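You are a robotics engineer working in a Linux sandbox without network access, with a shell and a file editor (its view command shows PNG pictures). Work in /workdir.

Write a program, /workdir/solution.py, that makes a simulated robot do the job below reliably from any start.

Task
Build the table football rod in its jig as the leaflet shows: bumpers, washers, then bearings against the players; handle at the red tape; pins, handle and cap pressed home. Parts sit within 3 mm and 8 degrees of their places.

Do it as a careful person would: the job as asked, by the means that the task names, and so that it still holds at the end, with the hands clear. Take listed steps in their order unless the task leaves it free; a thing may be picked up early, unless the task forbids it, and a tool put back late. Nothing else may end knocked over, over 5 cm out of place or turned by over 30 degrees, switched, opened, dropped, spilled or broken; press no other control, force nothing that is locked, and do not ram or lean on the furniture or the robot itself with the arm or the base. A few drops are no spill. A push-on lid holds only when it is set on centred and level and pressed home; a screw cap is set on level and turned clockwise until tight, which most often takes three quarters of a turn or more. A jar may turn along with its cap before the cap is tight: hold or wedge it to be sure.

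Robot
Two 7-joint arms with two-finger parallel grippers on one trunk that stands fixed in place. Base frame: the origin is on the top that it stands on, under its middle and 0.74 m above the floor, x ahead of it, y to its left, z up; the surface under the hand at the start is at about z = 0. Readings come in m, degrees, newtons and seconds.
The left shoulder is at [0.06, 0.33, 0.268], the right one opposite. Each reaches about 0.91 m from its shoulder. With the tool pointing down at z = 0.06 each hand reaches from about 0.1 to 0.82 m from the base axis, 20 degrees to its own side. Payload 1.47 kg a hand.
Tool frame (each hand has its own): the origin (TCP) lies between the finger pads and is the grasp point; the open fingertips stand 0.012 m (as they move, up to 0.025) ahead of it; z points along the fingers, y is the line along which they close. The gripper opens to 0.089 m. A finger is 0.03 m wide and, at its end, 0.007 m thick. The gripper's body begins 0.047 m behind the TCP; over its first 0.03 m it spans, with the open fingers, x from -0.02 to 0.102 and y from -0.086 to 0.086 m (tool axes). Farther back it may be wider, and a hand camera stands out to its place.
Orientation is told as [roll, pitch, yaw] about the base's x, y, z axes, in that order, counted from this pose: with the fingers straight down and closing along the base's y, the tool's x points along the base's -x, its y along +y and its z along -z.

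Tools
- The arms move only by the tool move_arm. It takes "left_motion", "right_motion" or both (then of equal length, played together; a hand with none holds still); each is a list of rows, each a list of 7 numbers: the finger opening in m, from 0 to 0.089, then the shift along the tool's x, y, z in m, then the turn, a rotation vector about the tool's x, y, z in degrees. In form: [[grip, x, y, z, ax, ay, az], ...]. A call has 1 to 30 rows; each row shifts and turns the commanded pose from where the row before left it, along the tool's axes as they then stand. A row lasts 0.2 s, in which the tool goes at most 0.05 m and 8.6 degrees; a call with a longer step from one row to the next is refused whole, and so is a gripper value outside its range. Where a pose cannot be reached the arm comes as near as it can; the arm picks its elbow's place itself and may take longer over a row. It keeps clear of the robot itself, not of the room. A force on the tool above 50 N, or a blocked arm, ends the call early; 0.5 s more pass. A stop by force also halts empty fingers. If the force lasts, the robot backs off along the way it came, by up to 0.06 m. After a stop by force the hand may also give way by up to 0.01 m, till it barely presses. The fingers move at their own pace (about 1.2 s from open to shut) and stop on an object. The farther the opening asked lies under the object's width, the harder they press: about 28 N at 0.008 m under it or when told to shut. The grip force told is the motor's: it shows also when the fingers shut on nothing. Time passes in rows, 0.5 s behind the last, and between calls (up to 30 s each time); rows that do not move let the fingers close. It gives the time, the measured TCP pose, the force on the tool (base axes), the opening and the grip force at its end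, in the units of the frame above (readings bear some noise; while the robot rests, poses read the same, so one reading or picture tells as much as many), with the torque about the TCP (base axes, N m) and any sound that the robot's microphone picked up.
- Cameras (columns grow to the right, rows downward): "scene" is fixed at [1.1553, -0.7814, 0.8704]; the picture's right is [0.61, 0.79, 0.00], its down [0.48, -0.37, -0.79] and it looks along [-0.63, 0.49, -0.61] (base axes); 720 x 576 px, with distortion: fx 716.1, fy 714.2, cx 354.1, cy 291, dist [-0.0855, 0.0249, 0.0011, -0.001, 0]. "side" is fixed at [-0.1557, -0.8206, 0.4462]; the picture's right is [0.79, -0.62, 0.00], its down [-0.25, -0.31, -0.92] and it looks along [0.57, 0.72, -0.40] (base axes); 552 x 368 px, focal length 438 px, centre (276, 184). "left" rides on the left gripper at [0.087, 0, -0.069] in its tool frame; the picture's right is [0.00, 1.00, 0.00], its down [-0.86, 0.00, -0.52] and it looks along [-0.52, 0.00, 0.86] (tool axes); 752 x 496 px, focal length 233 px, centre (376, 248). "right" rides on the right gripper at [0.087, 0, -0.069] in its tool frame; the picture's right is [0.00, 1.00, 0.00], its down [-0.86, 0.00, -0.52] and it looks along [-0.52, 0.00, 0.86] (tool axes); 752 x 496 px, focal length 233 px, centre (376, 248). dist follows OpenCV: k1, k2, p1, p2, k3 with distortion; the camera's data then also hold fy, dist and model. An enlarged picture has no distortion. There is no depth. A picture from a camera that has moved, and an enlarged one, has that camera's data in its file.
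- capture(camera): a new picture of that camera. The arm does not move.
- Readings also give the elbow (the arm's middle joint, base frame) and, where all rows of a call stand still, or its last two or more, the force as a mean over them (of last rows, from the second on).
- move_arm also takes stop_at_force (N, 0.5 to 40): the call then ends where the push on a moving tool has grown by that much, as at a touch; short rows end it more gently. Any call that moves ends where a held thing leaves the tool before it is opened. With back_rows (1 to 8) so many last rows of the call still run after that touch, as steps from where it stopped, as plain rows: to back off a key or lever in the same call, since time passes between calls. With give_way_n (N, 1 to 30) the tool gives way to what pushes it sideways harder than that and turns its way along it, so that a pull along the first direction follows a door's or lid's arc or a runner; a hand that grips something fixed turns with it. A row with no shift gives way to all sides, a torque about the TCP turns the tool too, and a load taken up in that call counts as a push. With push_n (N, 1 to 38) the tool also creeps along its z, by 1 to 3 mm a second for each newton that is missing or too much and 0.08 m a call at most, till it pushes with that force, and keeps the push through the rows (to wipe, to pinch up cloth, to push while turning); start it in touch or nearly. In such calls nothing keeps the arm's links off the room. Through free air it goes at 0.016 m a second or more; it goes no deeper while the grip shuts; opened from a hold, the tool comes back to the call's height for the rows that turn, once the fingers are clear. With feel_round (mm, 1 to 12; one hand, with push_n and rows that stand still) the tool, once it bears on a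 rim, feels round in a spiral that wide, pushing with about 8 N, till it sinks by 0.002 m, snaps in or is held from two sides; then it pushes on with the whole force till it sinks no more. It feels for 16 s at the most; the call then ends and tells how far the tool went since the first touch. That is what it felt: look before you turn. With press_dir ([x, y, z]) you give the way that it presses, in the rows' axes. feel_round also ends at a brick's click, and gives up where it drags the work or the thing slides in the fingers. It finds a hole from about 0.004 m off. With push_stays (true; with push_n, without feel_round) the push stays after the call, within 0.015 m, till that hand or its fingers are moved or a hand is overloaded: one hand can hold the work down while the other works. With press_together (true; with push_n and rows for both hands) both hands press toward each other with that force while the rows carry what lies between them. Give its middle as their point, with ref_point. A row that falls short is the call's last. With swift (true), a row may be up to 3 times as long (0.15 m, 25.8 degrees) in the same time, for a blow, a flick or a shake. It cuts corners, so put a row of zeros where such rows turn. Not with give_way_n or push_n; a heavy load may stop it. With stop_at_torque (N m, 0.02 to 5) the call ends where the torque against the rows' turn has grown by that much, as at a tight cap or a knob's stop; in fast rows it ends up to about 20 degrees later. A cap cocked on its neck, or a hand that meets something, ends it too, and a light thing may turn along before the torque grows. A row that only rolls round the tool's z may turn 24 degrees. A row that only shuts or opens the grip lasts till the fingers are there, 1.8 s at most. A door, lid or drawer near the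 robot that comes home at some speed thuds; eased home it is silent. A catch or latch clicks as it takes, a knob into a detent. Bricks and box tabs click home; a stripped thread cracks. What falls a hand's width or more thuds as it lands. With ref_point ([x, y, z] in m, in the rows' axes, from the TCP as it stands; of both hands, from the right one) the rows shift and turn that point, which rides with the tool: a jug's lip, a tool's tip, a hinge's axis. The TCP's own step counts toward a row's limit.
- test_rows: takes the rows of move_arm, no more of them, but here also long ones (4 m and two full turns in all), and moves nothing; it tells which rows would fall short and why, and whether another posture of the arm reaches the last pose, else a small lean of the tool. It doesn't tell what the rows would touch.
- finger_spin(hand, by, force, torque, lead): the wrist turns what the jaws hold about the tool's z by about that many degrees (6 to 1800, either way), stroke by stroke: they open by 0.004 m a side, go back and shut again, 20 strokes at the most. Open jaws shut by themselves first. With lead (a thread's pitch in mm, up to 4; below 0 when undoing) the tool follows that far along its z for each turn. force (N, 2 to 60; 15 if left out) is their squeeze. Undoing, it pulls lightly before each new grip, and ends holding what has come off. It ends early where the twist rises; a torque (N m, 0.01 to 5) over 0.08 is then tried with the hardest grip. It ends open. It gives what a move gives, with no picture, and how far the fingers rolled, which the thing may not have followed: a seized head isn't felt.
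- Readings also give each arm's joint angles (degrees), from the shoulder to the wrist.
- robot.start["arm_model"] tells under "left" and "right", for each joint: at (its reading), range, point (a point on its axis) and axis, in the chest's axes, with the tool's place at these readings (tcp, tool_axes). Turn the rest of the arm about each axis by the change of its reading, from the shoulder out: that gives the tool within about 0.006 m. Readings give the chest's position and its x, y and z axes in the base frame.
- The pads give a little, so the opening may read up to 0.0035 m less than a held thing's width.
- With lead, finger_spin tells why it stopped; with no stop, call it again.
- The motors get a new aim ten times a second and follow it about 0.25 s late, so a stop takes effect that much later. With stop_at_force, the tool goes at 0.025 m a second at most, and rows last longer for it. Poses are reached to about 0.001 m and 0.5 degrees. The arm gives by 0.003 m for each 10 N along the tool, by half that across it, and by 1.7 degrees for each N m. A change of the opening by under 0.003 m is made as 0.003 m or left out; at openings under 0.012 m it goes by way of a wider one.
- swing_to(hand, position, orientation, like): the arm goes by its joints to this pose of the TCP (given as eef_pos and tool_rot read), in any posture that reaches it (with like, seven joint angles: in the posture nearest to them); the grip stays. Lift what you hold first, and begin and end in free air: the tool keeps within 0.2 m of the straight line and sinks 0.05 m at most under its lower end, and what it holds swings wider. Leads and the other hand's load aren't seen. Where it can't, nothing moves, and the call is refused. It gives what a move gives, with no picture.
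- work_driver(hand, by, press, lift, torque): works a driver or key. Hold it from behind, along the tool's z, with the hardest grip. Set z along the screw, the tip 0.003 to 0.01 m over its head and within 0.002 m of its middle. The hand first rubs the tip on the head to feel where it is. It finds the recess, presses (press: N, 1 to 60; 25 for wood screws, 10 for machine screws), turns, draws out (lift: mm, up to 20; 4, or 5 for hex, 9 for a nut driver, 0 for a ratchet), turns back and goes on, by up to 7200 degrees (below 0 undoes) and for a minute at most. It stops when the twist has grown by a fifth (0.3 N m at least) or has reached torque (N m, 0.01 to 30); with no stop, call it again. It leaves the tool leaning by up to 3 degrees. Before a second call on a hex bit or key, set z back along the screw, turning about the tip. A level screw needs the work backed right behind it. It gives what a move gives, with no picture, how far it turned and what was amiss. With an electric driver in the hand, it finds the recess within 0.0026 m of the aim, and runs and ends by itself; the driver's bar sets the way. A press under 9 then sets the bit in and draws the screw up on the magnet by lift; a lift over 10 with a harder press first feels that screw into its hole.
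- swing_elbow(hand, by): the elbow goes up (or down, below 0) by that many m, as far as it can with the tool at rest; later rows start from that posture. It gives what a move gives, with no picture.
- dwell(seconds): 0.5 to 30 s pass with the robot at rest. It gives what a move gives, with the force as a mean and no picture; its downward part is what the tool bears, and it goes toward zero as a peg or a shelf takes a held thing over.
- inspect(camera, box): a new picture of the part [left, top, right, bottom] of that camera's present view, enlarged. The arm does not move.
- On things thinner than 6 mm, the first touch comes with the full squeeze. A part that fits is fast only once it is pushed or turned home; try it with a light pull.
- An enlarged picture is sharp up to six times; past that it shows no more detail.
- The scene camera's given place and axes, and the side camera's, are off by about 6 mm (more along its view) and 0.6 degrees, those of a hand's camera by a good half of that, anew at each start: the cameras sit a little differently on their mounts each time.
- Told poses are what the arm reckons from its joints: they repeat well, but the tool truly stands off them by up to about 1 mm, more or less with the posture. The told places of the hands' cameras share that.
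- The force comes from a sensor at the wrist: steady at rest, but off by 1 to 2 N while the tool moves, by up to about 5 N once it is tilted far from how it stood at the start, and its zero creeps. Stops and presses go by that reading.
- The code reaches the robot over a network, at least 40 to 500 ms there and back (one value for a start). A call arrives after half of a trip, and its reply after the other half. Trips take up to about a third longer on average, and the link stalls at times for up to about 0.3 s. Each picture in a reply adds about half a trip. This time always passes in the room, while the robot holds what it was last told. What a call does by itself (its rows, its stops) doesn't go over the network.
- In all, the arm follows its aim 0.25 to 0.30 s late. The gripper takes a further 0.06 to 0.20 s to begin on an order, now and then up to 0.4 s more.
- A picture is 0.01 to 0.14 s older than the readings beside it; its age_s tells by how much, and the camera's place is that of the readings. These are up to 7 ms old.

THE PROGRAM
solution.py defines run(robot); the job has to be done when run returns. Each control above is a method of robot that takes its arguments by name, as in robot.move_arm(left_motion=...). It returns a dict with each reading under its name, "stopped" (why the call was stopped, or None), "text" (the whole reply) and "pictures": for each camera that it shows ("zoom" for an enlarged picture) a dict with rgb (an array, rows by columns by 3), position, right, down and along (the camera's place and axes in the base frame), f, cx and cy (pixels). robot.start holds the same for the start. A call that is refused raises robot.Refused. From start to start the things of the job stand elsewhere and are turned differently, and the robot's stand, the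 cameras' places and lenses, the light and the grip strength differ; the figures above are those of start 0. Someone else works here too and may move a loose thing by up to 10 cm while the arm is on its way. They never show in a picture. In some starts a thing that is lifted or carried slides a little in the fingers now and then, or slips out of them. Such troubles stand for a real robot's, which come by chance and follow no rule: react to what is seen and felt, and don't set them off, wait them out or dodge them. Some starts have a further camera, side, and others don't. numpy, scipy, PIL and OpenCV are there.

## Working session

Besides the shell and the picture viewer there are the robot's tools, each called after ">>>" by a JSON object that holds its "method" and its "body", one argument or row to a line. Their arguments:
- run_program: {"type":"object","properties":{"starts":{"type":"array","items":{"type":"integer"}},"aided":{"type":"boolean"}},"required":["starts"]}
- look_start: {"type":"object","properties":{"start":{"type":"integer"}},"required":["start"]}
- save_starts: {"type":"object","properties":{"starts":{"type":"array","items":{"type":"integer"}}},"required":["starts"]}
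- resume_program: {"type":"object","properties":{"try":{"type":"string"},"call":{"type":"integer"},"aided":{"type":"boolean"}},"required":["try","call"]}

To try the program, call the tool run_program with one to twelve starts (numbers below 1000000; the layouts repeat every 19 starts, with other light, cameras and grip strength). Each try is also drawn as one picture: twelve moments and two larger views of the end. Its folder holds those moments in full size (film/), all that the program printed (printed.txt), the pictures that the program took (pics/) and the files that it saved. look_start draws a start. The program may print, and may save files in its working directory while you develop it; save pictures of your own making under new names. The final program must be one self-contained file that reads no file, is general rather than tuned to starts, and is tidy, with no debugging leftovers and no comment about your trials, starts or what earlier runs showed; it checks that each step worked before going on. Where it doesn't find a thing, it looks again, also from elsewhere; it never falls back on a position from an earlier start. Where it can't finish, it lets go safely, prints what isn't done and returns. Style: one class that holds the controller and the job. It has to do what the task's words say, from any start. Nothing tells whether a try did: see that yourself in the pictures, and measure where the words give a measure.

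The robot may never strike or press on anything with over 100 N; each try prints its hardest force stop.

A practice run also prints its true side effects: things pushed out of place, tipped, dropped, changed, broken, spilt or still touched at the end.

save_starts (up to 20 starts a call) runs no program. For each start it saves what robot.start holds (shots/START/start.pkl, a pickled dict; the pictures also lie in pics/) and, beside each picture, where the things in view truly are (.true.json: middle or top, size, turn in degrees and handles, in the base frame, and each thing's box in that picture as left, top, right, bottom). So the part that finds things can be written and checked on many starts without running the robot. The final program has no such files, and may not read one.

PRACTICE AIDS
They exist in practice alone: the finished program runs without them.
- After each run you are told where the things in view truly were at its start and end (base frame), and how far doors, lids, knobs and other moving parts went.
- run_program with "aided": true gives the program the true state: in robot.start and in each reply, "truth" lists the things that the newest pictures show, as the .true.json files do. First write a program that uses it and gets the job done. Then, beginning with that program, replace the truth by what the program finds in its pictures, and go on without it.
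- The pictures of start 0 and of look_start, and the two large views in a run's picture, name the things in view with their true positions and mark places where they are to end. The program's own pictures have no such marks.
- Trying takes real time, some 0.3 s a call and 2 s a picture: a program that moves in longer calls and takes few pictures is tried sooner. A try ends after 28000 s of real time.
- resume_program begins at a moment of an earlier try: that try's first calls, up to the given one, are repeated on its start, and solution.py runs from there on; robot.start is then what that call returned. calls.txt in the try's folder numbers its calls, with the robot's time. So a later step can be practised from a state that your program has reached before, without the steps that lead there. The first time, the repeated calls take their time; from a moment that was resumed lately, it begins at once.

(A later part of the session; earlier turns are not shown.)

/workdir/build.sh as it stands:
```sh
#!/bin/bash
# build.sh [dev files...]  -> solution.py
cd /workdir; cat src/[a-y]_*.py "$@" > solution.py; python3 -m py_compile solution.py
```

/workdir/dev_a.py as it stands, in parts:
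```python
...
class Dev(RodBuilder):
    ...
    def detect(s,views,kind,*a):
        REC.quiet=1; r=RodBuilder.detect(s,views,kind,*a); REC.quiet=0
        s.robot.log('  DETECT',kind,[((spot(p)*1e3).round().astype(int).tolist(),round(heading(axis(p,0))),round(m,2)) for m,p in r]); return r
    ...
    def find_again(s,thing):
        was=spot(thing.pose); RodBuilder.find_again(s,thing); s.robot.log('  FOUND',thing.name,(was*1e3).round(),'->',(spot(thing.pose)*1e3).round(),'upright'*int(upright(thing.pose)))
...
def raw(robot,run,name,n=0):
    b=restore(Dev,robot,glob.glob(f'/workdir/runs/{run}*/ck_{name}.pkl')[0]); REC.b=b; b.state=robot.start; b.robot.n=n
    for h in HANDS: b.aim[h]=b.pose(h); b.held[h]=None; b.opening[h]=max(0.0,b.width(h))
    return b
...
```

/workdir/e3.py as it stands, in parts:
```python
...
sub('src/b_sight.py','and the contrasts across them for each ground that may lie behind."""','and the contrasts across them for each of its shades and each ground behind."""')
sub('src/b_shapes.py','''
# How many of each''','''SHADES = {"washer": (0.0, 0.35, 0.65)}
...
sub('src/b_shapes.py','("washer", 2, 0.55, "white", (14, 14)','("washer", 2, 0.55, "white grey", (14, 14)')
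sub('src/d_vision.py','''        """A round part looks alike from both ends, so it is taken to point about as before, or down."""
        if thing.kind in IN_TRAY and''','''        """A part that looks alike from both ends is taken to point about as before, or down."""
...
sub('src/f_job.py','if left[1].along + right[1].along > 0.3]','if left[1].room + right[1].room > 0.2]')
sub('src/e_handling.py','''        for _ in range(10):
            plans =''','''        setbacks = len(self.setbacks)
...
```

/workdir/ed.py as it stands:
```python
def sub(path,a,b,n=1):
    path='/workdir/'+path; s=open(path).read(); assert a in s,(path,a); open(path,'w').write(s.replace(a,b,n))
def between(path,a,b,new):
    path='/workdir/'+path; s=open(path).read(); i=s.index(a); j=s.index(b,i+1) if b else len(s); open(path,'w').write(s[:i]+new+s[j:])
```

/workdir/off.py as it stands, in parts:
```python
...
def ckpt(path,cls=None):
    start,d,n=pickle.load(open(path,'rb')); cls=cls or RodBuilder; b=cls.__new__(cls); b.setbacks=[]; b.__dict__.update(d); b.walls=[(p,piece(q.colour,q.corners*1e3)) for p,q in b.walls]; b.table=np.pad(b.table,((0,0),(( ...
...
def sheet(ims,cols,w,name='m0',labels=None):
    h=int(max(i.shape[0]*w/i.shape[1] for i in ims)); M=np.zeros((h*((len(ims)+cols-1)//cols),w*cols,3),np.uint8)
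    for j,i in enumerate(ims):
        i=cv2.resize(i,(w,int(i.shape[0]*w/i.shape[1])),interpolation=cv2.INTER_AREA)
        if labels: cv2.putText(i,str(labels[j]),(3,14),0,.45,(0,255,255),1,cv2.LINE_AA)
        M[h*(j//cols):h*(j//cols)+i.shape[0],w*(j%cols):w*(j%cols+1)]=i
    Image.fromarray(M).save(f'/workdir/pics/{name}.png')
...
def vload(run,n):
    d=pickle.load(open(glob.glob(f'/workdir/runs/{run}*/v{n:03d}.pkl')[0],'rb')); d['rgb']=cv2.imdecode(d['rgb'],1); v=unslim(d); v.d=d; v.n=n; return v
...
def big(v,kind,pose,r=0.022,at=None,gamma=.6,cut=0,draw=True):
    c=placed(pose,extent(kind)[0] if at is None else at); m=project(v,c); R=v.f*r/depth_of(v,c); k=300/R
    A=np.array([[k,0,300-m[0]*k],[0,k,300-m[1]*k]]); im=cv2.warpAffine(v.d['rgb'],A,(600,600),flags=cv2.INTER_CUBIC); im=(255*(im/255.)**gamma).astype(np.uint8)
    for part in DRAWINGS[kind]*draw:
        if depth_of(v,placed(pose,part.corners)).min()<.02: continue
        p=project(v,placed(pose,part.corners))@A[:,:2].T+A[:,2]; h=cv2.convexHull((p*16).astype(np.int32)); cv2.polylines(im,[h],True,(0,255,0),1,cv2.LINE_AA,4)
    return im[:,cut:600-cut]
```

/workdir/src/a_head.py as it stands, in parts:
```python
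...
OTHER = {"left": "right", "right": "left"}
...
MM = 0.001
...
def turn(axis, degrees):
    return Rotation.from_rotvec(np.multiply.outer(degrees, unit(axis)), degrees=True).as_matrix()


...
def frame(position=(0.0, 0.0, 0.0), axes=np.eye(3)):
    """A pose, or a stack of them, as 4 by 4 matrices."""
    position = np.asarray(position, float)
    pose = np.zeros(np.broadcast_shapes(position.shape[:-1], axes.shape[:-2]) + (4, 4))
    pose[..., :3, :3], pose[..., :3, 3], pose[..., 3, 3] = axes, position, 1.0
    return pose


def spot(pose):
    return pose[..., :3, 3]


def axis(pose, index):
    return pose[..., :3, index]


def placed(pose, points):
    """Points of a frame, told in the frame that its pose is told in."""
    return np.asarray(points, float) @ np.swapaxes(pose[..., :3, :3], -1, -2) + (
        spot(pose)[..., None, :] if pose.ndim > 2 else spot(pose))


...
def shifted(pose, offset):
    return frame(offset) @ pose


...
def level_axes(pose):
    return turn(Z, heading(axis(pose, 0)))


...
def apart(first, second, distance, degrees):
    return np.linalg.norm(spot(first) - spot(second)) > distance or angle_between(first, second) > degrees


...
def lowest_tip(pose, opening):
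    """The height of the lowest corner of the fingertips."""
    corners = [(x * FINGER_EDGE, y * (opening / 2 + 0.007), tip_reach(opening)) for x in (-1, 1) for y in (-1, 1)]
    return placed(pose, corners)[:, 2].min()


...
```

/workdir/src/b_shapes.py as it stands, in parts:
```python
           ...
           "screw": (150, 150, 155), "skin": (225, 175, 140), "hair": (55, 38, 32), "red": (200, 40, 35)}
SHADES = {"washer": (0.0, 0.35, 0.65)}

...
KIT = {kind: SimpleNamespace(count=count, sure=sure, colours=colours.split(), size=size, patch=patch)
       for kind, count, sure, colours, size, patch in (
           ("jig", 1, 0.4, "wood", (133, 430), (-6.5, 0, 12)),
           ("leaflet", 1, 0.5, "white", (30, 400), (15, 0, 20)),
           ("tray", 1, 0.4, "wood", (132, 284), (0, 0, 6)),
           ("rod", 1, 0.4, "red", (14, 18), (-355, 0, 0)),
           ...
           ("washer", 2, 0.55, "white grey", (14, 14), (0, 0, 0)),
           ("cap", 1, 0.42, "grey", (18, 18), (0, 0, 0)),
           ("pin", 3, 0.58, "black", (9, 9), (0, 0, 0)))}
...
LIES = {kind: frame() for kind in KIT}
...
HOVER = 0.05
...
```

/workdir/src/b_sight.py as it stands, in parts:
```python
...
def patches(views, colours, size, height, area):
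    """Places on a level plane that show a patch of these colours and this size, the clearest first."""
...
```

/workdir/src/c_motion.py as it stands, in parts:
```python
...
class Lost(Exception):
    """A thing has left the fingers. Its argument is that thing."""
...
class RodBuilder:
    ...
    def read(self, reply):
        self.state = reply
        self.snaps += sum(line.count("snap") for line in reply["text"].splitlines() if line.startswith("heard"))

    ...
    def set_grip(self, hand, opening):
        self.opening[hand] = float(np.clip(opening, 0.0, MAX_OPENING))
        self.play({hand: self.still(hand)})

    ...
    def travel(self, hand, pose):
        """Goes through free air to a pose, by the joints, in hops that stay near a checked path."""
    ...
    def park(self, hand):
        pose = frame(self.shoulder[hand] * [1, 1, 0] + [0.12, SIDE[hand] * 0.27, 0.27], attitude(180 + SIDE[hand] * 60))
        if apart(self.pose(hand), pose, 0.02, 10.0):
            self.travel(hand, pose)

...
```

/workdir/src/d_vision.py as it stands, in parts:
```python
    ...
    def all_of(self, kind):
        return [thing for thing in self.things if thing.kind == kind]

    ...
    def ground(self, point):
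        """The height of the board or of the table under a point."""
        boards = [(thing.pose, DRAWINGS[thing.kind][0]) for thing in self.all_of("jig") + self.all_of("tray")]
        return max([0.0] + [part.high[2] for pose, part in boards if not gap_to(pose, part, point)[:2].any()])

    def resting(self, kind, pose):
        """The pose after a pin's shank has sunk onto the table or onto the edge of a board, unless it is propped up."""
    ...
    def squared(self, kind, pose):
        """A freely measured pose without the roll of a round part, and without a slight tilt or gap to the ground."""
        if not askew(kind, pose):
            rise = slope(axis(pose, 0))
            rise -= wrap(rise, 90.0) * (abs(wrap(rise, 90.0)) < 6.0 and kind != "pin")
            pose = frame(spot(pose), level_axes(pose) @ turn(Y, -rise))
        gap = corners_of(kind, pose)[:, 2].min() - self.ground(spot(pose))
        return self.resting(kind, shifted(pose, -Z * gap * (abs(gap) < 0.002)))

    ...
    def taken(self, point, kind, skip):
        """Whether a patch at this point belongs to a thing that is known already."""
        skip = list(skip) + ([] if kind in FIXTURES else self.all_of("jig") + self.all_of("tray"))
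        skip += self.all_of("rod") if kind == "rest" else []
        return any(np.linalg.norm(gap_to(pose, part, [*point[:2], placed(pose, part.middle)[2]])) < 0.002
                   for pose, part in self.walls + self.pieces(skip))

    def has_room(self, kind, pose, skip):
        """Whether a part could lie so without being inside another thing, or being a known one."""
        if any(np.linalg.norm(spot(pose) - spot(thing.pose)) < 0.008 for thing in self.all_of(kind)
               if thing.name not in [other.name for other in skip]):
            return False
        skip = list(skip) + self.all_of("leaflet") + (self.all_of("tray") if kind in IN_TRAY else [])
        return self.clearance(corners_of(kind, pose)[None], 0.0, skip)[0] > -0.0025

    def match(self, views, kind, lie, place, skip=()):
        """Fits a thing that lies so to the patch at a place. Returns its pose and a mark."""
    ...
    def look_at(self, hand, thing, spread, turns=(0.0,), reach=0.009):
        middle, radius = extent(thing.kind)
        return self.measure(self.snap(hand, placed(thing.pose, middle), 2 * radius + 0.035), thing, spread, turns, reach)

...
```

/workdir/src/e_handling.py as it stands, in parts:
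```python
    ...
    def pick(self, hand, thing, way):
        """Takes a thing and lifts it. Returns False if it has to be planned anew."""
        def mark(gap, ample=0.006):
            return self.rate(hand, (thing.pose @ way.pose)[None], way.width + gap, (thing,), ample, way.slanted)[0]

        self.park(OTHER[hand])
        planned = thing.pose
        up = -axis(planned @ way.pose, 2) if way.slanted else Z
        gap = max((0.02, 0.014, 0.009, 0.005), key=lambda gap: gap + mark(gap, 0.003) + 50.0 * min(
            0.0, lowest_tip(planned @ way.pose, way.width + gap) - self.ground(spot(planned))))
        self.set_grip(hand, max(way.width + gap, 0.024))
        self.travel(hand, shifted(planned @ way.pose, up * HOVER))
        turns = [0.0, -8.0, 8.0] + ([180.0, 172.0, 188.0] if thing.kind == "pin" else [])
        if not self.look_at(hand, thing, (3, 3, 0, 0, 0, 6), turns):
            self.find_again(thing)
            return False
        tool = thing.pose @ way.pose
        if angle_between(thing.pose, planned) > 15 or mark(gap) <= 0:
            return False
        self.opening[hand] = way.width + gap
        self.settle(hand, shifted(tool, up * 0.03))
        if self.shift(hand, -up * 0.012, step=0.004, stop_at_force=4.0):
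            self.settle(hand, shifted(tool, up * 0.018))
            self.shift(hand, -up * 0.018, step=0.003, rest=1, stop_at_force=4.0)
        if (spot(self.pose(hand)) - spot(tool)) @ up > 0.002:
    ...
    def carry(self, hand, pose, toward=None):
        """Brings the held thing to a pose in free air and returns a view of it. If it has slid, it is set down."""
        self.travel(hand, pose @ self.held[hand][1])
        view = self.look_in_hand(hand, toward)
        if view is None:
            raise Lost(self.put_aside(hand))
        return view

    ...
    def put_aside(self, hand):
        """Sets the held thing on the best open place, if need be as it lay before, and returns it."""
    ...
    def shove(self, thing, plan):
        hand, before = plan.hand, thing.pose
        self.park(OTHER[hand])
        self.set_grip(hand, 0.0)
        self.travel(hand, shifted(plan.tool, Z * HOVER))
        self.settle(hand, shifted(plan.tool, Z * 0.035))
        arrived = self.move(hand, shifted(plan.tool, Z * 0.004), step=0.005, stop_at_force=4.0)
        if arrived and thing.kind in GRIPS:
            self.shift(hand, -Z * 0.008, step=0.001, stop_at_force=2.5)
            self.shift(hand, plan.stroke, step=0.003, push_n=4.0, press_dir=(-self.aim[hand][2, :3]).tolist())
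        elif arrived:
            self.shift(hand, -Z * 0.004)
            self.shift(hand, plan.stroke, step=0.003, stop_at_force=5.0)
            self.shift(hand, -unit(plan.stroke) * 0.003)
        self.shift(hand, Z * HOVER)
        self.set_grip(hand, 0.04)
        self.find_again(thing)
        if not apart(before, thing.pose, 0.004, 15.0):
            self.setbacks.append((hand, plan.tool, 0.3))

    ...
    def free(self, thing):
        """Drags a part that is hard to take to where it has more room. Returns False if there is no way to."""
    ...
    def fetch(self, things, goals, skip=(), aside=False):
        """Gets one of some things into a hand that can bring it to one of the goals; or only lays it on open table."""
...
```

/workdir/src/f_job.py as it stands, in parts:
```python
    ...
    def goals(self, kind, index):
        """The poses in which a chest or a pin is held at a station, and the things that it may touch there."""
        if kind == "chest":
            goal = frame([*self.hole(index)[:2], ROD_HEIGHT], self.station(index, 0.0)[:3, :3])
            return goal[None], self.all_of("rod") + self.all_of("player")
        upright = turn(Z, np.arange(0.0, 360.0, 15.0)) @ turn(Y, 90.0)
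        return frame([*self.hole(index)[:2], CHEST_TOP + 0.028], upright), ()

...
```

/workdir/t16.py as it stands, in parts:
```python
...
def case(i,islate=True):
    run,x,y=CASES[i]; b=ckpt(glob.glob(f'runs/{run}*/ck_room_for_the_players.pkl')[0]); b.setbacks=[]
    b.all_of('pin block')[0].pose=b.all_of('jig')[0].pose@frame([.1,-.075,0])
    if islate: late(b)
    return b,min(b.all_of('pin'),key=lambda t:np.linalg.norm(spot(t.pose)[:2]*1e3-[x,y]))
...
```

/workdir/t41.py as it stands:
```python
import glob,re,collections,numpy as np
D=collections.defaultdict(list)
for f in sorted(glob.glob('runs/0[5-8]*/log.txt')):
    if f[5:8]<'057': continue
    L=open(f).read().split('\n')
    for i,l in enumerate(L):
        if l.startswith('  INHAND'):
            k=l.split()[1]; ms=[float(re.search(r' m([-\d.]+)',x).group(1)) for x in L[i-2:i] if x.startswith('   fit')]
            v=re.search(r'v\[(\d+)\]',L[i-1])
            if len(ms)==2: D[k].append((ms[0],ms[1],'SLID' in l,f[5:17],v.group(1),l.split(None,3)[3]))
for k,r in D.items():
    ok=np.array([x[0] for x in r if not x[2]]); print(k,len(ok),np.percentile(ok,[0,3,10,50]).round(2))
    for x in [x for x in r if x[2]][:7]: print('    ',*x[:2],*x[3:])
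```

```bash
cd /workdir && cat > t43.py <<'E'
exec(open('off.py').read())
import sys
for run in sys.argv[1:]:
    b=ckpt(glob.glob(f'runs/{run}*/ck_room_for_the_players.pkl')[0])
    views=[vload(run,n) for n in range(1,9)]
    for v in views: v.pose=shifted(v.pose@b.mount_error[v.hand],-b.bias[v.hand])
    cap=b.all_of('cap')[0]
    for sh in ((0.,),(0,.35,.65)):
        SHADES['cap']=sh; KIT['cap'].sure=2
        out=[]
        r=b.detect(views,'cap',LIES['cap'],2,[cap],False); KIT['cap'].sure=.2
        r=[]
        entry=KIT['cap']; lie=LIES['cap']; height=placed(lie,np.array(entry.patch)*MM)[2]+.003
        places=[spot(cap.pose)]+[p for p in patches(views,entry.colours,np.array(entry.size)*MM,height,b.table) if not b.taken(p,'cap',[])][:7]
        KIT['cap'].sure=.42
        for p in places:
            pose,m=b.match(views,'cap',lie,p,[cap]); out.append('%.2f%s'%(m,'' if b.has_room('cap',pose,[cap]) else 'x'))
        print(run,len(sh),*out)
E
(python3 t43.py 081_start317 081_start335 081_start331 081_start313 081_start327 081_start310 > /tmp/a.txt &
python3 t43.py 080_start305 080_start308 080_start311 080_start312 080_start316 080_start318 > /tmp/b.txt; wait); cat /tmp/a.txt /tmp/b.txt; sed -n 200,313p src/b_sight.py | head -70
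```

```text
081_start317 1 0.58 0.00 0.12 0.13 0.09 0.33 0.36 0.24
081_start317 3 0.66 0.00 0.14 0.13 0.10 0.40 0.38 0.24
081_start335 1 0.58 0.00 0.19 0.15 0.34 0.28 0.27 0.15
081_start335 3 0.65 0.00 0.22 0.17 0.40 0.32 0.34 0.19
081_start331 1 0.58 0.14 0.22 0.21 0.00 0.23 0.10 0.23
081_start331 3 0.62 0.27 0.22 0.21 0.00 0.23 0.22 0.25
081_start313 1 0.56 0.00 0.08 0.22 0.10 0.20 0.22 0.26
081_start313 3 0.62 0.00 0.09 0.22 0.23 0.22 0.22 0.28
081_start327 1 0.60 0.24 0.19 0.34 0.25 0.10 0.21 0.23
081_start327 3 0.63 0.24 0.24 0.32 0.29 0.13 0.32 0.25
081_start310 1 0.55 0.22 0.23 0.00 0.00 0.31 0.18 0.19
081_start310 3 0.58 0.22 0.24 0.00 0.00 0.36 0.15 0.11
080_start305 1 0.58 0.14 0.18 0.25 0.12 0.00 0.27 0.18
080_start305 3 0.64 0.16 0.21 0.25 0.29 0.00 0.16 0.12
080_start308 1 0.63 0.00 0.24 0.25 0.22 0.24 0.26 0.37
080_start308 3 0.64 0.00 0.24 0.25 0.28 0.26 0.29 0.35
080_start311 1 0.53 0.22 0.00 0.16 0.21 0.22 0.14 0.14
080_start311 3 0.63 0.25 0.00 0.21 0.23 0.36 0.15 0.11
080_start312 1 0.56 0.18 0.00 0.12 0.08 0.24 0.31 0.28
080_start312 3 0.61 0.26 0.00 0.21 0.08 0.24 0.31 0.31
080_start316 1 0.54 0.21 0.00 0.26 0.29 0.27 0.24 0.00
080_start316 3 0.60 0.25 0.00 0.29 0.29 0.28 0.30 0.00
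080_start318 1 0.53 0.35 0.26 0.26 0.25 0.24 0.24 0.25
080_start318 3 0.62 0.35 0.26 0.26 0.26 0.24 0.25 0.27
    return gains[row, column, owners] * (np.linalg.norm(local, axis=-1) < distance[row, column] + 0.002)


def cover(views, maps, surface, poses):
    """How well a thing at each of some poses explains the surprises in some views, from -1 to 1."""
    points, normals, owners = surface
    total = np.zeros(len(poses))
    for view, surprise in zip(views, maps):
        toward = np.einsum("ni,nij->nj", spot(view.pose) - spot(poses), poses[:, :3, :3])
        facing = np.maximum(toward / np.linalg.norm(toward, axis=1, keepdims=True) @ normals.T, 0.0)
        total += (gains_at(view, surprise, placed(np.float32(inverse(view.pose) @ poses), points), owners) * facing).mean(1)
    return 4.0 * total / len(views)


def hunt(views, kind, place, reach, scenery):
    """The pose of a thing that may lie any way up near a place, and a mark from its edges and its cover."""
    chance, (middle, radius) = np.random.default_rng(0), extent(kind)
    maps = [surprises(view, kind, scenery) for view in views]
    points, _, owners = (np.tile(column.T, 400).T for column in skin(kind, 1000))
    places = place * [1, 1, 0] + chance.uniform([-reach, -reach, 0.0], [reach, reach, 0.08], points.shape)
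    merits = sum(gains_at(view, surprise, placed(inverse(view.pose), places), owners) for view, surprise in zip(views, maps))
    seeds = np.argsort(-np.maximum(merits, 0.0) ** 4 / chance.exponential(size=len(merits)))[:3000].repeat(4)
    poses = frame(places[seeds], Rotation.from_quat(chance.normal(size=(len(seeds), 4))).as_matrix()) @ frame(-points[seeds])

    def scores(trials):
        sunk = np.maximum(-placed(trials, surface[0][::3])[..., 2].min(1), 0.0)
        return cover(views, maps, surface, trials) - sunk / 0.02

    for count, points, step in ((1500, 120, 0.008), (500, 200, 0.005), (200, 400, 0.003), (40, 900, 0.0015)):
        surface = skin(kind, points)
        marks = scores(poses)
        poses, marks = poses[np.argsort(-marks)[:count]], -np.sort(-marks)[:count]
        for _ in range(30):
            steps = chance.normal(size=(count, 6)) * step * (chance.random((count, 6)) < 0.5)
            spins = Rotation.from_rotvec(steps[:, 3:] / [DRAWINGS[kind][0].high[1], radius / 2, radius / 2]).as_matrix()
            trials = poses @ frame(middle + steps[:, :3], spins) @ frame(-middle)
            tried = scores(trials)
            poses[tried > marks], marks = trials[tried > marks], np.maximum(tried, marks)
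    best, results = poses[marks.argmax()], []
    for roll, yaw in VARIANTS.get(kind, [(0, 0)]):
        pose = best @ frame(middle, turn(Z, yaw) @ turn(X, roll)) @ frame(-middle)
        for width in (0.007, 0.003):
            pose, mark = fit(views, kind, pose, (3, 3, 3, 8, 8, 8), scenery, reach=width)
        results.append((pose, mark, scores(pose[None])[0]))
    pose, mark, share = max(results, key=lambda result: result[1] * np.sqrt(max(result[2], 0.0)))
    return pose, mark * min(1.0, share / 0.2)


def level_grid(height):
    """Points of a level plane over all that the arms reach."""
    grid = np.stack(np.meshgrid(np.arange(0.0, 0.72, CELL), np.arange(-0.86, 0.86, CELL), indexing="ij"), -1)
    return np.dstack([grid, np.full(grid.shape[:2], height)])


def colour_names(view):
    """Which of the main colours each pixel of a wide view has, judged beside the table's."""
    points = level_grid(0.0)[30:250:3, 160:-160:3].reshape(-1, 3)
    shown = np.append(project(view, points[in_view(view, points)]), [view.centre], 0)
    seen = sample(view.smooth, shown[None])[0]
    darker = seen[np.argsort(seen.sum(1))[len(seen) // 10:len(seen) * 6 // 10 + 1]]
    gain = np.median(darker, 0) * 1.06 / COLOURS["table"]
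    palette = tone(np.minimum(gain * [COLOURS[name] for name in MAIN_COLOURS], 255.0))
    return np.argmin([((view.tones - entry) ** 2).sum(2) for entry in palette], 0)


def mosaic(views, colours, height):
    """How surely each point of a level plane shows one of some colours."""
    grid = level_grid(height)
    total, weights = np.zeros(grid.shape[:2]), np.full(grid.shape[:2], 0.002)
    for view in views:
```

```bash
cd /workdir && python3 - <<'E'
from ed import *
sub('src/b_shapes.py','SHADES = {"washer": (0.0, 0.35, 0.65)}','SHADES = {kind: (0.0, 0.35, 0.65) for kind in ("washer", "cap")}')
sub('src/b_shapes.py','("cap", 1, 0.42, "grey"','("cap", 1, 0.48, "grey"')
sub('src/e_handling.py','''        if view is None:
            raise Lost(self.put_aside(hand))''','''        if view is None:
            self.setbacks.append((hand, self.pose(hand), 0.7))
            raise Lost(self.put_aside(hand))''')
E
sed -i "s/\[:7\]/[:4]/" t41.py; python3 t41.py | cut -c1-120; grep -c NOROUTE runs/081*/log.txt; grep -n "STEP.*Blocked" runs/081*/log.txt | head; grep -n "STOP" runs/081_start313/log.txt | grep -v "stop_at_force" | cut -c1-330 | head
```

```text
chest 139 [0.49 0.55 0.57 0.83]
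player 102 [0.5  0.55 0.59 0.7 ]
     0.2 0.8 080_start308 32 [  3.1   0.4 -13.2] 17.3
pin 250 [0.2  0.24 0.36 0.64]
     0.25 0.56 058_start275 30 [-1.   0.1  2.9] 37.8
     0.29 0.4 061_start295 46 [0.2 0.1 3.2] 12.6
     0.22 0.51 061_start295 49 [-3.8  0.1  5.2] 31.1
     0.51 0.6 061_start295 87 [-3.7  0.2  5. ] 9.8
bumper 132 [0.45 0.83 0.86 0.9 ]
     0.36 0.89 077_start285 78 [ 2.2 -0.1 -5. ] 23.7
     0.03 0.47 077_start285 82 [-7.3  1.7  0.5] 15.6
washer 147 [0.36 0.46 0.52 0.86]
     0.33 0.38 061_start287 91 [0. 0. 0.] 0.0
     0.29 0.4 061_start287 95 [ 0.7 -0.   4.7] 25.6
     0.28 0.39 061_start287 96 [-4.7  0.1  9.7] 21.3
     0.23 0.05 061_start297 87 [0. 0. 0.] 0.0
bearing 121 [0.57 0.64 0.73 0.83]
     0.43 0.85 061_start295 117 [-0.5  0.1  6.8] 3.6
handle 55 [0.58 0.59 0.61 0.86]
     0.55 0.82 061_start287 118 [-4.8 -0.3  2.2] 1.5
     0.59 0.85 066_start298 101 [-4.1 -0.2  2.3] 0.5
     0.54 0.82 080_start316 132 [-4.9 -0.5  1.9] 1.5
cap 95 [0.36 0.38 0.4  0.57]
     0.33 0.36 066_start298 113 [0. 0. 0.] 0.0
     0.5 0.59 066_start299 125 [-0.2  0.2  1.7] 26.8
     0.14 0.29 066_start299 126 [0. 0. 0.] 0.0
     0.32 0.28 081_start313 171 [0. 0. 0.] 0.0
runs/081_start310/log.txt:0
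runs/081_start313/log.txt:0
runs/081_start317/log.txt:0
runs/081_start327/log.txt:0
runs/081_start331/log.txt:0
runs/081_start335/log.txt:0
201:140 278s play<move_all<move<shift<shove {'push_n': 4.0, 'press_dir': [-6.25064171849757e-17, 0.20791169081775926, 0.9781476007338056]} R p[385.2, -85.0, 35.5] r[-13.8, -2.1, -82.0] F[-0.7, -0.8, 1.4] w0.0/23  STOP stopped in row 14 (right hand): the force on the tool passed its limit at 51 N (the readings are from after the 
```

```bash
cd /workdir && grep -n "STEP\|PLAN pin\|SHOVE\|FOUND\|DETECT pin\|DETECT chest\|CHECKPOINT ck_room\|CHECKPOINT ck_pin" runs/081_start310/log.txt | cut -c1-170 | tail -40; cat t38.py t40.py
```

```text
741:  PLAN pin 2 left via [152.  -7.   6.] 0.73 w8 dem0.37  tilt8
742:  PLAN pin 3 right via [147. -12.   6.] 0.20 w8 dem0.59  tilt8
833:STEP pin 1 True snaps 1
834:CHECKPOINT ck_pin_2 592
835:  PLAN pin 2 left via [152.  -7.   6.] 0.73 w8 dem0.37  tilt8
836:  PLAN pin 3 right via [147. -12.   6.] 0.20 w8 dem0.59  tilt8
875:  FOUND pin 2 [ 291. -323.    6.] -> [ 290. -323.    5.] 
876:  PLAN pin 2 left via [152.  -7.   6.] 0.76 w8 dem0.37  tilt8
877:  PLAN pin 3 right via [147. -12.   6.] 0.20 w8 dem0.59  tilt8
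916:  FOUND pin 2 [ 290. -323.    5.] -> [ 291. -323.    7.] 
917:  PLAN pin 2 left via [152.  -7.   6.] 0.76 w8 dem0.37  tilt8
918:  PLAN pin 3 right via [147. -12.   6.] 0.20 w8 dem0.59  tilt8
957:  FOUND pin 2 [ 291. -323.    7.] -> [ 291. -323.    5.] 
958:  PLAN pin 2 left via [152.  -7.   6.] 0.76 w8 dem0.37  tilt8
959:  PLAN pin 3 right via [147. -12.   6.] 0.20 w8 dem0.59  tilt8
998:  FOUND pin 2 [ 291. -323.    5.] -> [ 291. -324.    7.] 
999:  PLAN pin 2 left via [152.  -7.   6.] 0.76 w8 dem0.37  tilt8
1000:  PLAN pin 3 right via [147. -12.   6.] 0.20 w8 dem0.59  tilt8
1039:  FOUND pin 2 [ 291. -324.    7.] -> [ 291. -323.    5.] 
1040:  PLAN pin 2 left via [152.  -7.   6.] 0.76 w8 dem0.37  tilt8
1041:  PLAN pin 3 right via [147. -12.   6.] 0.20 w8 dem0.59  tilt8
1080:  FOUND pin 2 [ 291. -323.    5.] -> [ 291. -323.    7.] 
1081:  PLAN pin 2 left via [152.  -7.   6.] 0.76 w8 dem0.37  tilt8
1082:  PLAN pin 3 right via [147. -12.   6.] 0.20 w8 dem0.59  tilt8
1121:  FOUND pin 2 [ 291. -323.    7.] -> [ 291. -323.    5.] 
1122:  PLAN pin 2 left via [152.  -7.   6.] 0.76 w8 dem0.37  tilt8
1123:  PLAN pin 3 right via [147. -12.   6.] 0.20 w8 dem0.59  tilt8
1162:  FOUND pin 2 [ 291. -323.    5.] -> [ 291. -323.    7.] 
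1163:  PLAN pin 2 left via [152.  -7.   6.] 0.76 w8 dem0.37  tilt8
1164:  PLAN pin 3 right via [147. -12.   6.] 0.20 w8 dem0.59  tilt8
1203:  FOUND pin 2 [ 291. -323.    7.] -> [ 291. -323.    5.] 
1204:  PLAN pin 2 left via [152.  -7.   6.] 0.76 w8 dem0.37  tilt8
1205:  PLAN pin 3 right via [147. -12.   6.] 0.20 w8 dem0.59  tilt8
1244:  FOUND pin 2 [ 291. -323.    5.] -> [ 291. -323.    5.] 
1245:  PLAN pin 2 left via [152.  -7.   6.] 0.76 w8 dem0.37  tilt8
1246:  PLAN pin 3 right via [147. -12.   6.] 0.20 w8 dem0.59  tilt8
1285:  FOUND pin 2 [ 291. -323.    5.] -> [ 291. -323.    5.] 
1286:  PLAN pin 2 left via [152.  -7.   6.] 0.76 w8 dem0.37  tilt8
1287:  PLAN pin 3 right via [147. -12.   6.] 0.20 w8 dem0.59  tilt8
1326:  FOUND pin 2 [ 291. -323.    5.] -> [ 291. -323.    7.] 
exec(open('off.py').read())
b=ckpt('runs/080_start308/ck_round69.pkl'); th=[t for t in b.all_of('pin') if not t.fitted][0]
print((spot(th.pose)*1e3).round(), [( t.name,(spot(t.pose)*1e3).round().tolist()) for t in b.things if np.linalg.norm(spot(t.pose)-spot(th.pose))<.2])
print('grasps',len(b.grasps(th)))
t0=time.time(); ways=b.pinches(th); print('pinches',len(ways),time.time()-t0)
if ways:
    m=b.marks(th,ways,[th.pose],0.005,slanted=True); print(np.sort(m.max((0,1)))[::-1][:8])
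cs=b.can_slide; b.can_slide=lambda t,p:True
ways=b.grasps(th); m=b.marks(th,ways,[th.pose],0.005).max((0,1)); i=np.argsort(-m)[:5]; print('uncovered',m[i],[(ways[k].width,round(ways[k].demerit,2)) for k in i])
b.can_slide=cs
for push in ((.015,0,0),(0,-.015,0),(.007,-.013,0),(.013,-.027,0)):
    push=np.array(push); print(push,b.can_slide(th,push),round(b.plan_shove(th,push).mark,2),b.openness(th,np.array([0*push,push])))
b.shove=lambda t,p: print('shove',p.push*1e3,p.mark,p.hand)
print(b.free(th))
import sys
s=open('off.py').read()
exec(s.replace('/workdir/src/','/workdir/%s/'%sys.argv[1]))
seen={}
for f in sorted(glob.glob('runs/0[5-8]*/ck_pin_1.pkl'),reverse=True):
    n=int(f.split('start')[1].split('/')[0])
    if f[5:8] in('057','061','066','080','054','053'): seen.setdefault(n%19,f)
for lay,f in sorted(seen.items()):
    try: b=ckpt(f)
    except Exception as e: print(lay,'err'); continue
    out=[]
    for th in b.all_of('pin'):
        ways=b.grasps(th); m=b.marks(th,ways,[th.pose],0.005).max((0,1)) if ways else np.zeros(1)
        out.append('%.2f'%m.max())
    if lay==0:
        for k in IN_TRAY:
            for th in b.all_of(k):
                ways=b.grasps(th); out.append(k[:3]+'%.2f'%b.marks(th,ways,[th.pose],0.005).max())
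    print(lay,f[5:17],*out,flush=True)
```

```bash
cd /workdir && sed -n 835,876p runs/081_start310/log.txt | grep -v "swing<\|inspect" | cut -c1-190 | head -22; echo; sed -n 185,215p runs/081_start313/log.txt | grep -v "swing<\|inspect" | cut -c1-260; sed -n 201p runs/081_start313/log.txt | cut -c250-700
```

```text
  PLAN pin 2 left via [152.  -7.   6.] 0.73 w8 dem0.37  tilt8
  PLAN pin 3 right via [147. -12.   6.] 0.20 w8 dem0.59  tilt8
595 914s play<travel<park<pick<fetch  R p[180.5, -599.7, 270.3] r[-0.1, 0.0, 120.0] F[0.1, 0.1, -0.3] w40.0/0   
596 915s play<set_grip<pick<fetch<set_pin  L p[180.0, 600.2, 270.3] r[-0.1, 0.1, -120.0] F[0.4, -0.7, -0.1] w28.1/0   
602 926s play<travel<pick<fetch<set_pin  L p[280.6, -322.1, 83.3] r[0.1, -0.2, 179.2] F[0.4, -0.2, -0.2] w28.1/0   
   pic 67
   fit pin v[67] m0.00 [291.1, -322.8, 6.5] h-90.7 d [0.0, -0.0, -0.0] [0.0, 0.0, 0.0]
   fit pin v[67] m0.00 [291.1, -322.8, 6.5] h-90.7 d [-0.0, -0.0, 0.0] [0.0, -0.0, 0.0]
605 930s play<travel<visit<overlook<look_round  L p[290.5, -253.0, 134.9] r[0.1, 12.1, 90.0] F[0.3, -0.4, -0.4] w28.1/0   
   pic 68
611 940s play<travel<park<visit<overlook  L p[180.0, 600.2, 270.0] r[0.2, 0.2, -120.0] F[0.0, -0.5, 0.0] w28.1/0   
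614 944s play<travel<visit<overlook<look_round  R p[295.2, -330.7, 154.0] r[0.1, -23.2, 120.0] F[0.1, 0.5, 0.0] w40.0/0   
   pic 69
617 947s play<travel<visit<overlook<look_round  R p[295.4, -315.9, 154.2] r[0.0, -22.8, -120.1] F[0.8, -0.5, -0.5] w40.0/0   
   pic 70
620 951s play<travel<visit<overlook<look_round  R p[275.7, -296.1, 215.6] r[-0.1, -17.8, -60.1] F[0.4, -0.3, -0.1] w40.0/0   
   pic 71
  ROUND pin 2 [ 291. -323.    0.] 0.08 v68-71 True m0.72 [ 290.4 -323.2    5. ] h-90 x-5 z85
CHECKPOINT ck_round71 621
  FOUND pin 2 [ 291. -323.    6.] -> [ 290. -323.    5.] 
  PLAN pin 2 left via [152.  -7.   6.] 0.76 w8 dem0.37  tilt8

   pic 31
132 235s play<travel<visit<overlook<look_round  R p[382.5, -78.6, 155.1] r[-0.1, -23.1, -120.0] F[-0.3, 0.5, -0.5] w40.0/0   
   pic 32
  ROUND pin 3 [379. -85.   0.] 0.08 v29-32 True m0.47 [378.5 -85.1   6.3] h98 x-8 z82
CHECKPOINT ck_round32 133
  FOUND pin 3 [379. -85.   7.] -> [378. -85.   6.] 
  SHOVE pin 3 right [ 5. 51.  0.] 0.11
134 267s play<set_grip<shove<shove<free  R p[382.5, -78.6, 155.1] r[-0.1, -23.1, -120.0] F[-0.5, 0.4, -0.8] w0.0/23   
136 270s play<travel<shove<shove<free  R p[383.9, -91.9, 86.2] r[-12.0, 0.0, -82.3] F[-0.2, 0.4, -0.1] w0.0/23   
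137 271s play<move_all<move<settle<shove  R p[383.2, -91.4, 71.3] r[-12.0, 0.0, -82.3] F[-0.3, 0.5, 0.0] w0.0/23   
138 273s play<move_all<move<shove<shove {'stop_at_force': 4.0} R p[383.9, -91.4, 40.6] r[-12.0, 0.0, -82.3] F[-0.1, 0.7, 0.1] w0.0/22   
139 274s play<move_all<move<shift<shove {'stop_at_force': 2.5} R p[383.3, -91.8, 36.6] r[-12.0, 0.0, -82.3] F[-0.1, 0.6, 0.1] w0.0/23  STOP stopped in row 5 (right hand): the force on the tool changed by as much as was asked; the commanded pose now lies on the
140 278s play<move_all<move<shift<shove {'push_n': 4.0, 'press_dir': [-6.25064171849757e-17, 0.20791169081775926, 0.9781476007338056]} R p[385.2, -85.0, 35.5] r[-13.8, -2.1, -82.0] F[-0.7, -0.8, 1.4] w0.0/23  STOP stopped in row 14 (right hand): the force on t
141 279s play<move_all<move<shift<shove  R p[384.7, -84.5, 85.4] r[-13.7, -2.1, -82.1] F[-0.2, 0.8, 0.3] w0.0/23   
142 280s play<set_grip<shove<shove<free  R p[384.8, -84.4, 85.3] r[-13.7, -2.1, -82.1] F[0.0, 0.7, 0.1] w40.0/0   
144 282s play<travel<visit<overlook<look_round  R p[378.0, -155.6, 135.6] r[0.0, 11.8, -89.8] F[-0.5, 0.0, -0.6] w40.0/0   
   pic 33
147 285s play<travel<visit<overlook<look_round  R p[378.4, -77.7, 154.7] r[0.0, -22.7, -89.8] F[-0.6, -0.4, -0.8] w40.0/0   
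   pic 34
150 289s play<travel<visit<overlook<look_round  R p[385.5, -88.9, 154.9] r[0.2, -23.0, 150.1] F[-0.3, 1.6, 0.2] w40.0/0   
   pic 35
 force on the tool passed its limit at 51 N (the readings are from after the stop); the commanded pose is now the m 
```

```bash
cd /workdir && cat > t44.py <<'E'
exec(open('off.py').read())
ims=[]
for n in (67,68,69):
    v=vload('081_start310',n); p=[t for t in v.d['things'] if t[0]=='pin 2'][0][2]
    ims.append(big(v,'pin',p,r=.04))
sheet(ims,3,330)
E
python3 t44.py
```

```text
(no output)
```

View /workdir/pics/m0.png

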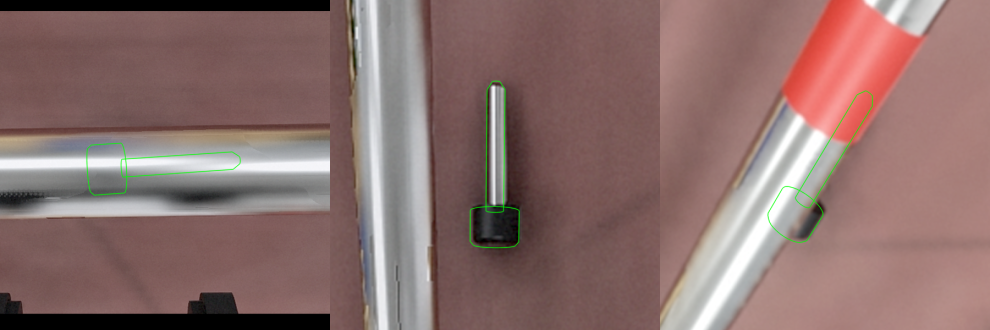

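```bash
cd /workdir && python3 - <<'E'
from ed import *
sub('src/e_handling.py','''        self.park(OTHER[hand])
        planned = thing.pose
        up = -axis(planned @ way.pose, 2) if way.slanted else Z
        gap = max((0.02, 0.014, 0.009, 0.005), key=lambda gap: gap + mark(gap, 0.003) + 50.0 * min(
            0.0, lowest_tip(planned @ way.pose, way.width + gap) - self.ground(spot(planned))))
        self.set_grip(hand, max(way.width + gap, 0.024))
        self.travel(hand, shifted(planned @ way.pose, up * HOVER))
        turns = [0.0, -8.0, 8.0] + ([180.0, 172.0, 188.0] if thing.kind == "pin" else [])
        if not self.look_at(hand, thing, (3, 3, 0, 0, 0, 6), turns):
            self.find_again(thing)
            return False
''','''        def hover():
            self.park(OTHER[hand])
            self.set_grip(hand, max(way.width + gap, 0.024))
            self.travel(hand, shifted(planned @ way.pose, up * HOVER))

        planned = thing.pose
        up = -axis(planned @ way.pose, 2) if way.slanted else Z
        gap = max((0.02, 0.014, 0.009, 0.005), key=lambda gap: gap + mark(gap, 0.003) + 50.0 * min(
            0.0, lowest_tip(planned @ way.pose, way.width + gap) - self.ground(spot(planned))))
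        hover()
        turns = [0.0, -8.0, 8.0] + ([180.0, 172.0, 188.0] if thing.kind == "pin" else [])
        if not self.look_at(hand, thing, (3, 3, 0, 0, 0, 6), turns):
            self.find_again(thing)
            if np.linalg.norm(spot(thing.pose) - spot(planned)) > 0.004:
                return False
            hover()
''')
sub('src/e_handling.py','''        """Takes a thing and lifts it. Returns False if it has to be planned anew."""''','''        """Takes a thing and lifts it; one that is hidden from the hand is measured from elsewhere. Returns False if
        it has to be planned anew."""''')
sub('src/d_vision.py','''            pose = frame(spot(pose), level_axes(pose) @ turn(Y, -rise))
''','''            pose = self.resting(kind, frame(spot(pose), level_axes(pose) @ turn(Y, -rise)))
''')
sub('src/e_handling.py','''step=0.003, push_n=4.0, press_dir=(-self.aim[hand][2, :3]).tolist())''','''step=0.003, stop_at_force=12.0, push_n=4.0, press_dir=(-self.aim[hand][2, :3]).tolist())''')
E
sed -n 70,100p dev_a.py; cat dev_t.py | head -30; cat dev_r.py; grep -n "def apart" -A4 src/a_head.py; grep -n "def angle_between" -A3 src/a_head.py
```

```text
    if run=='020':
        for k in ('cap','handle'):
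            t=b.all_of(k)[0]; p=t.pose; t.pose=LIES[k]; b.update(t,p)
    steps=b.steps(); names=[s[0].replace(' ','_') for s in steps]; b.steps=lambda: steps[names.index(name):]
    try: b.build()
    except SystemExit: pass
    dump(b,'end')
import glob
def raw(robot,run,name,n=0):
    b=restore(Dev,robot,glob.glob(f'/workdir/runs/{run}*/ck_{name}.pkl')[0]); REC.b=b; b.state=robot.start; b.robot.n=n
    for h in HANDS: b.aim[h]=b.pose(h); b.held[h]=None; b.opening[h]=max(0.0,b.width(h))
    return b
def tru(b,*names):
    r=b.robot.r.capture(camera='scene'); t=r.get('truth'); t=t if isinstance(t,list) else [x for v in t.values() for x in (v if isinstance(v,list) else [v])]
    b.robot.log('TRUTH',*[(x['name'],x['centre'],x.get('yaw'),x.get('tilt')) for x in t if isinstance(x,dict) and any(n in x.get('name','') for n in names)])
def auto(robot,*cands):
    def gap(c):
        d=pickle.load(open(glob.glob(f'/workdir/runs/{c[0]}*/ck_{c[1]}.pkl')[0],'rb'))[1]['state']
        return sum(np.linalg.norm(np.subtract(d[h+'_eef_pos'],robot.start[h+'_eef_pos'])) for h in HANDS)+abs(d['time']-robot.start['time'])/1e3
    return min(cands,key=gap)
_route=Dev.route
def _r(s,hand,goal):
    try: return _route(s,hand,goal)
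    except Blocked: s.robot.log('  NOROUTE',hand,goal.round()); raise
Dev.route=_r
def run(robot):
    b=raw(robot,'066_start285','washers',751); rng=np.random.default_rng(1); out=[]
    th=b.all_of('washer')[0]
    ways=[w for w in b.grasps(th) if w.exact]; marks=b.marks(th,ways,[th.pose],0.005)[1,0]
    while not b.pick('right',th,ways[marks.argmax()]): pass
    places=b.open_places(th,turn(Y,45.0)); places=np.concatenate([places,b.open_places(th,turn(Y,-45.0))])
    m=b.rate('right',shifted(places,Z*.003)@b.held['right'][1],0.05); b.put_down('right',places[m.argmax()]); b.find_again(th)
    if not upright(th.pose): print('not flat'); return
    for aside,floor,depth in ((11,0.0,3),(9,0.8,2),(9,0.0,2.2),(11,0.5,3)):
        UPENDED_GRIPS['washer']=[(yaw,29,(0,0),depth,floor,(-30,),aside,0.0) for yaw in range(0,180,30)]
        for k in range(4):
            ways=b.grasps(th); marks=b.marks(th,ways,[th.pose],0.005)[1,0]
            good=[w for w,m in zip(ways,marks) if m>0.6*marks.max()]; way=good[rng.integers(len(good))]
            b.robot.log('VARIANT',aside,floor,depth,len(ways),(spot(th.pose@way.pose)*1e3).round(1))
            try:
                ok=b.pick('right',th,way)
                if ok:
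                    was=th.pose
                    b.shift('right',-Z*0.044,step=.01); b.shift('right',-Z*0.008,step=.0015,stop_at_force=2.0); b.ease_off('right'); b.release('right',0.041)
                    th.pose=shifted(was,(spot(th.pose)-spot(was))*[1,1,0])
            except Lost:
                ok='lost'; b.let_go(); b.find_again(th)
            out.append(ok); b.robot.log('RESULT',ok)
            if not upright(th.pose): print(out); return
    print(out)
def run(robot): fresh(robot)
93:def apart(first, second, distance, degrees):
94-    return np.linalg.norm(spot(first) - spot(second)) > distance or angle_between(first, second) > degrees
95-
96-
97-def tip_reach(opening):
89:def angle_between(first, second):
90-    return float(np.degrees(np.linalg.norm(Rotation.from_matrix(first[:3, :3].T @ second[:3, :3]).as_rotvec())))
91-
92-
```

```bash
cd /workdir && python3 - <<'E'
from ed import *
sub('src/e_handling.py','if np.linalg.norm(spot(thing.pose) - spot(planned)) > 0.004:','if apart(thing.pose, planned, 0.004, 15.0):')
E
cat > dev_t.py <<'E'
def run(robot):
    b=raw(robot,'081_start313','round32',133)
    th=[t for t in b.all_of('pin') if t.name=='pin 3'][0]
    b.free(th); print((spot(th.pose)*1e3).round())
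    b.fetch([th],*b.goals('pin',1),aside=True); print((spot(th.pose)*1e3).round())
E
./build.sh dev.py dev_a.py dev_t.py; grep -n "^13[0-9] " runs/081_start313/calls.txt | cut -c1-80
```

```text
130:130 232.1 s inspect
131:131 234.4 s swing_to
132:132 235.2 s move_arm
133:133 235.3 s inspect
134:134 266.9 s move_arm
135:135 269.0 s swing_to
136:136 269.8 s move_arm
137:137 270.8 s move_arm
138:138 272.7 s move_arm
139:139 274.3 s move_arm
```

>>> {"method": "resume_program", "body": {
  "try": "081_start313",
  "call": 133
}}

```text
start 313: the program ran to its end; ended at 556 s after 138 calls; force stops 0; side effects: none; picture: runs/082_start313/film.png
truly, at the start (base frame, m): football player middle [0.463, 0.2, 0.013], turned -94.0 degrees; player chest middle [0.438, 0.132, 0.007], turned -47.0 degrees; football player middle [0.396, 0.267, 0.013], turned -85.0 degrees; player chest middle [0.238, 0.167, 0.007], turned 88.0 degrees; football player middle [0.371, 0.34, 0.013], turned -88.0 degrees; player chest middle [0.433, 0.026, 0.007], turned 60.0 degrees; player rod middle [0.188, -0.07, 0.022], turned 90.0 degrees; rod bumper middle [0.405, -0.27, 0.019], turned 90.0 degrees; rod bumper middle [0.473, -0.27, 0.019], turned 90.0 degrees; rod washer middle [0.405, -0.318, 0.021], turned 90.0 degrees; rod washer middle [0.473, -0.318, 0.021], turned 90.0 degrees; rod bearing middle [0.405, -0.366, 0.025], turned -126.0 degrees; rod bearing middle [0.473, -0.366, 0.025], turned -126.0 degrees; end cap middle [0.473, -0.439, 0.017], turned -90.0 degrees; push pin middle [0.378, -0.072, 0.004], turned 98.0 degrees; push pin middle [0.368, -0.312, 0.008], turned 156.0 degrees
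truly, at the end (base frame, m): football player middle [0.463, 0.2, 0.013], turned -94.0 degrees; player chest middle [0.438, 0.132, 0.007], turned -47.0 degrees; football player middle [0.396, 0.267, 0.013], turned -85.0 degrees; player chest middle [0.238, 0.167, 0.007], turned 88.0 degrees; football player middle [0.371, 0.34, 0.013], turned -88.0 degrees; player chest middle [0.433, 0.026, 0.007], turned 60.0 degrees; player rod middle [0.188, -0.07, 0.022], turned 90.0 degrees; rod bumper middle [0.405, -0.27, 0.019], turned 90.0 degrees; rod bumper middle [0.473, -0.27, 0.019], turned 90.0 degrees; rod washer middle [0.405, -0.318, 0.021], turned 90.0 degrees; rod washer middle [0.473, -0.318, 0.021], turned 90.0 degrees; rod bearing middle [0.405, -0.366, 0.025], turned -126.0 degrees; rod bearing middle [0.473, -0.366, 0.025], turned -126.0 degrees; end cap middle [0.473, -0.439, 0.017], turned -90.0 degrees; push pin middle [0.377, -0.066, 0.004], turned 95.0 degrees; push pin middle [0.368, -0.312, 0.008], turned 156.0 degrees
[378. -83.   6.]
[377. -79.   6.]
```

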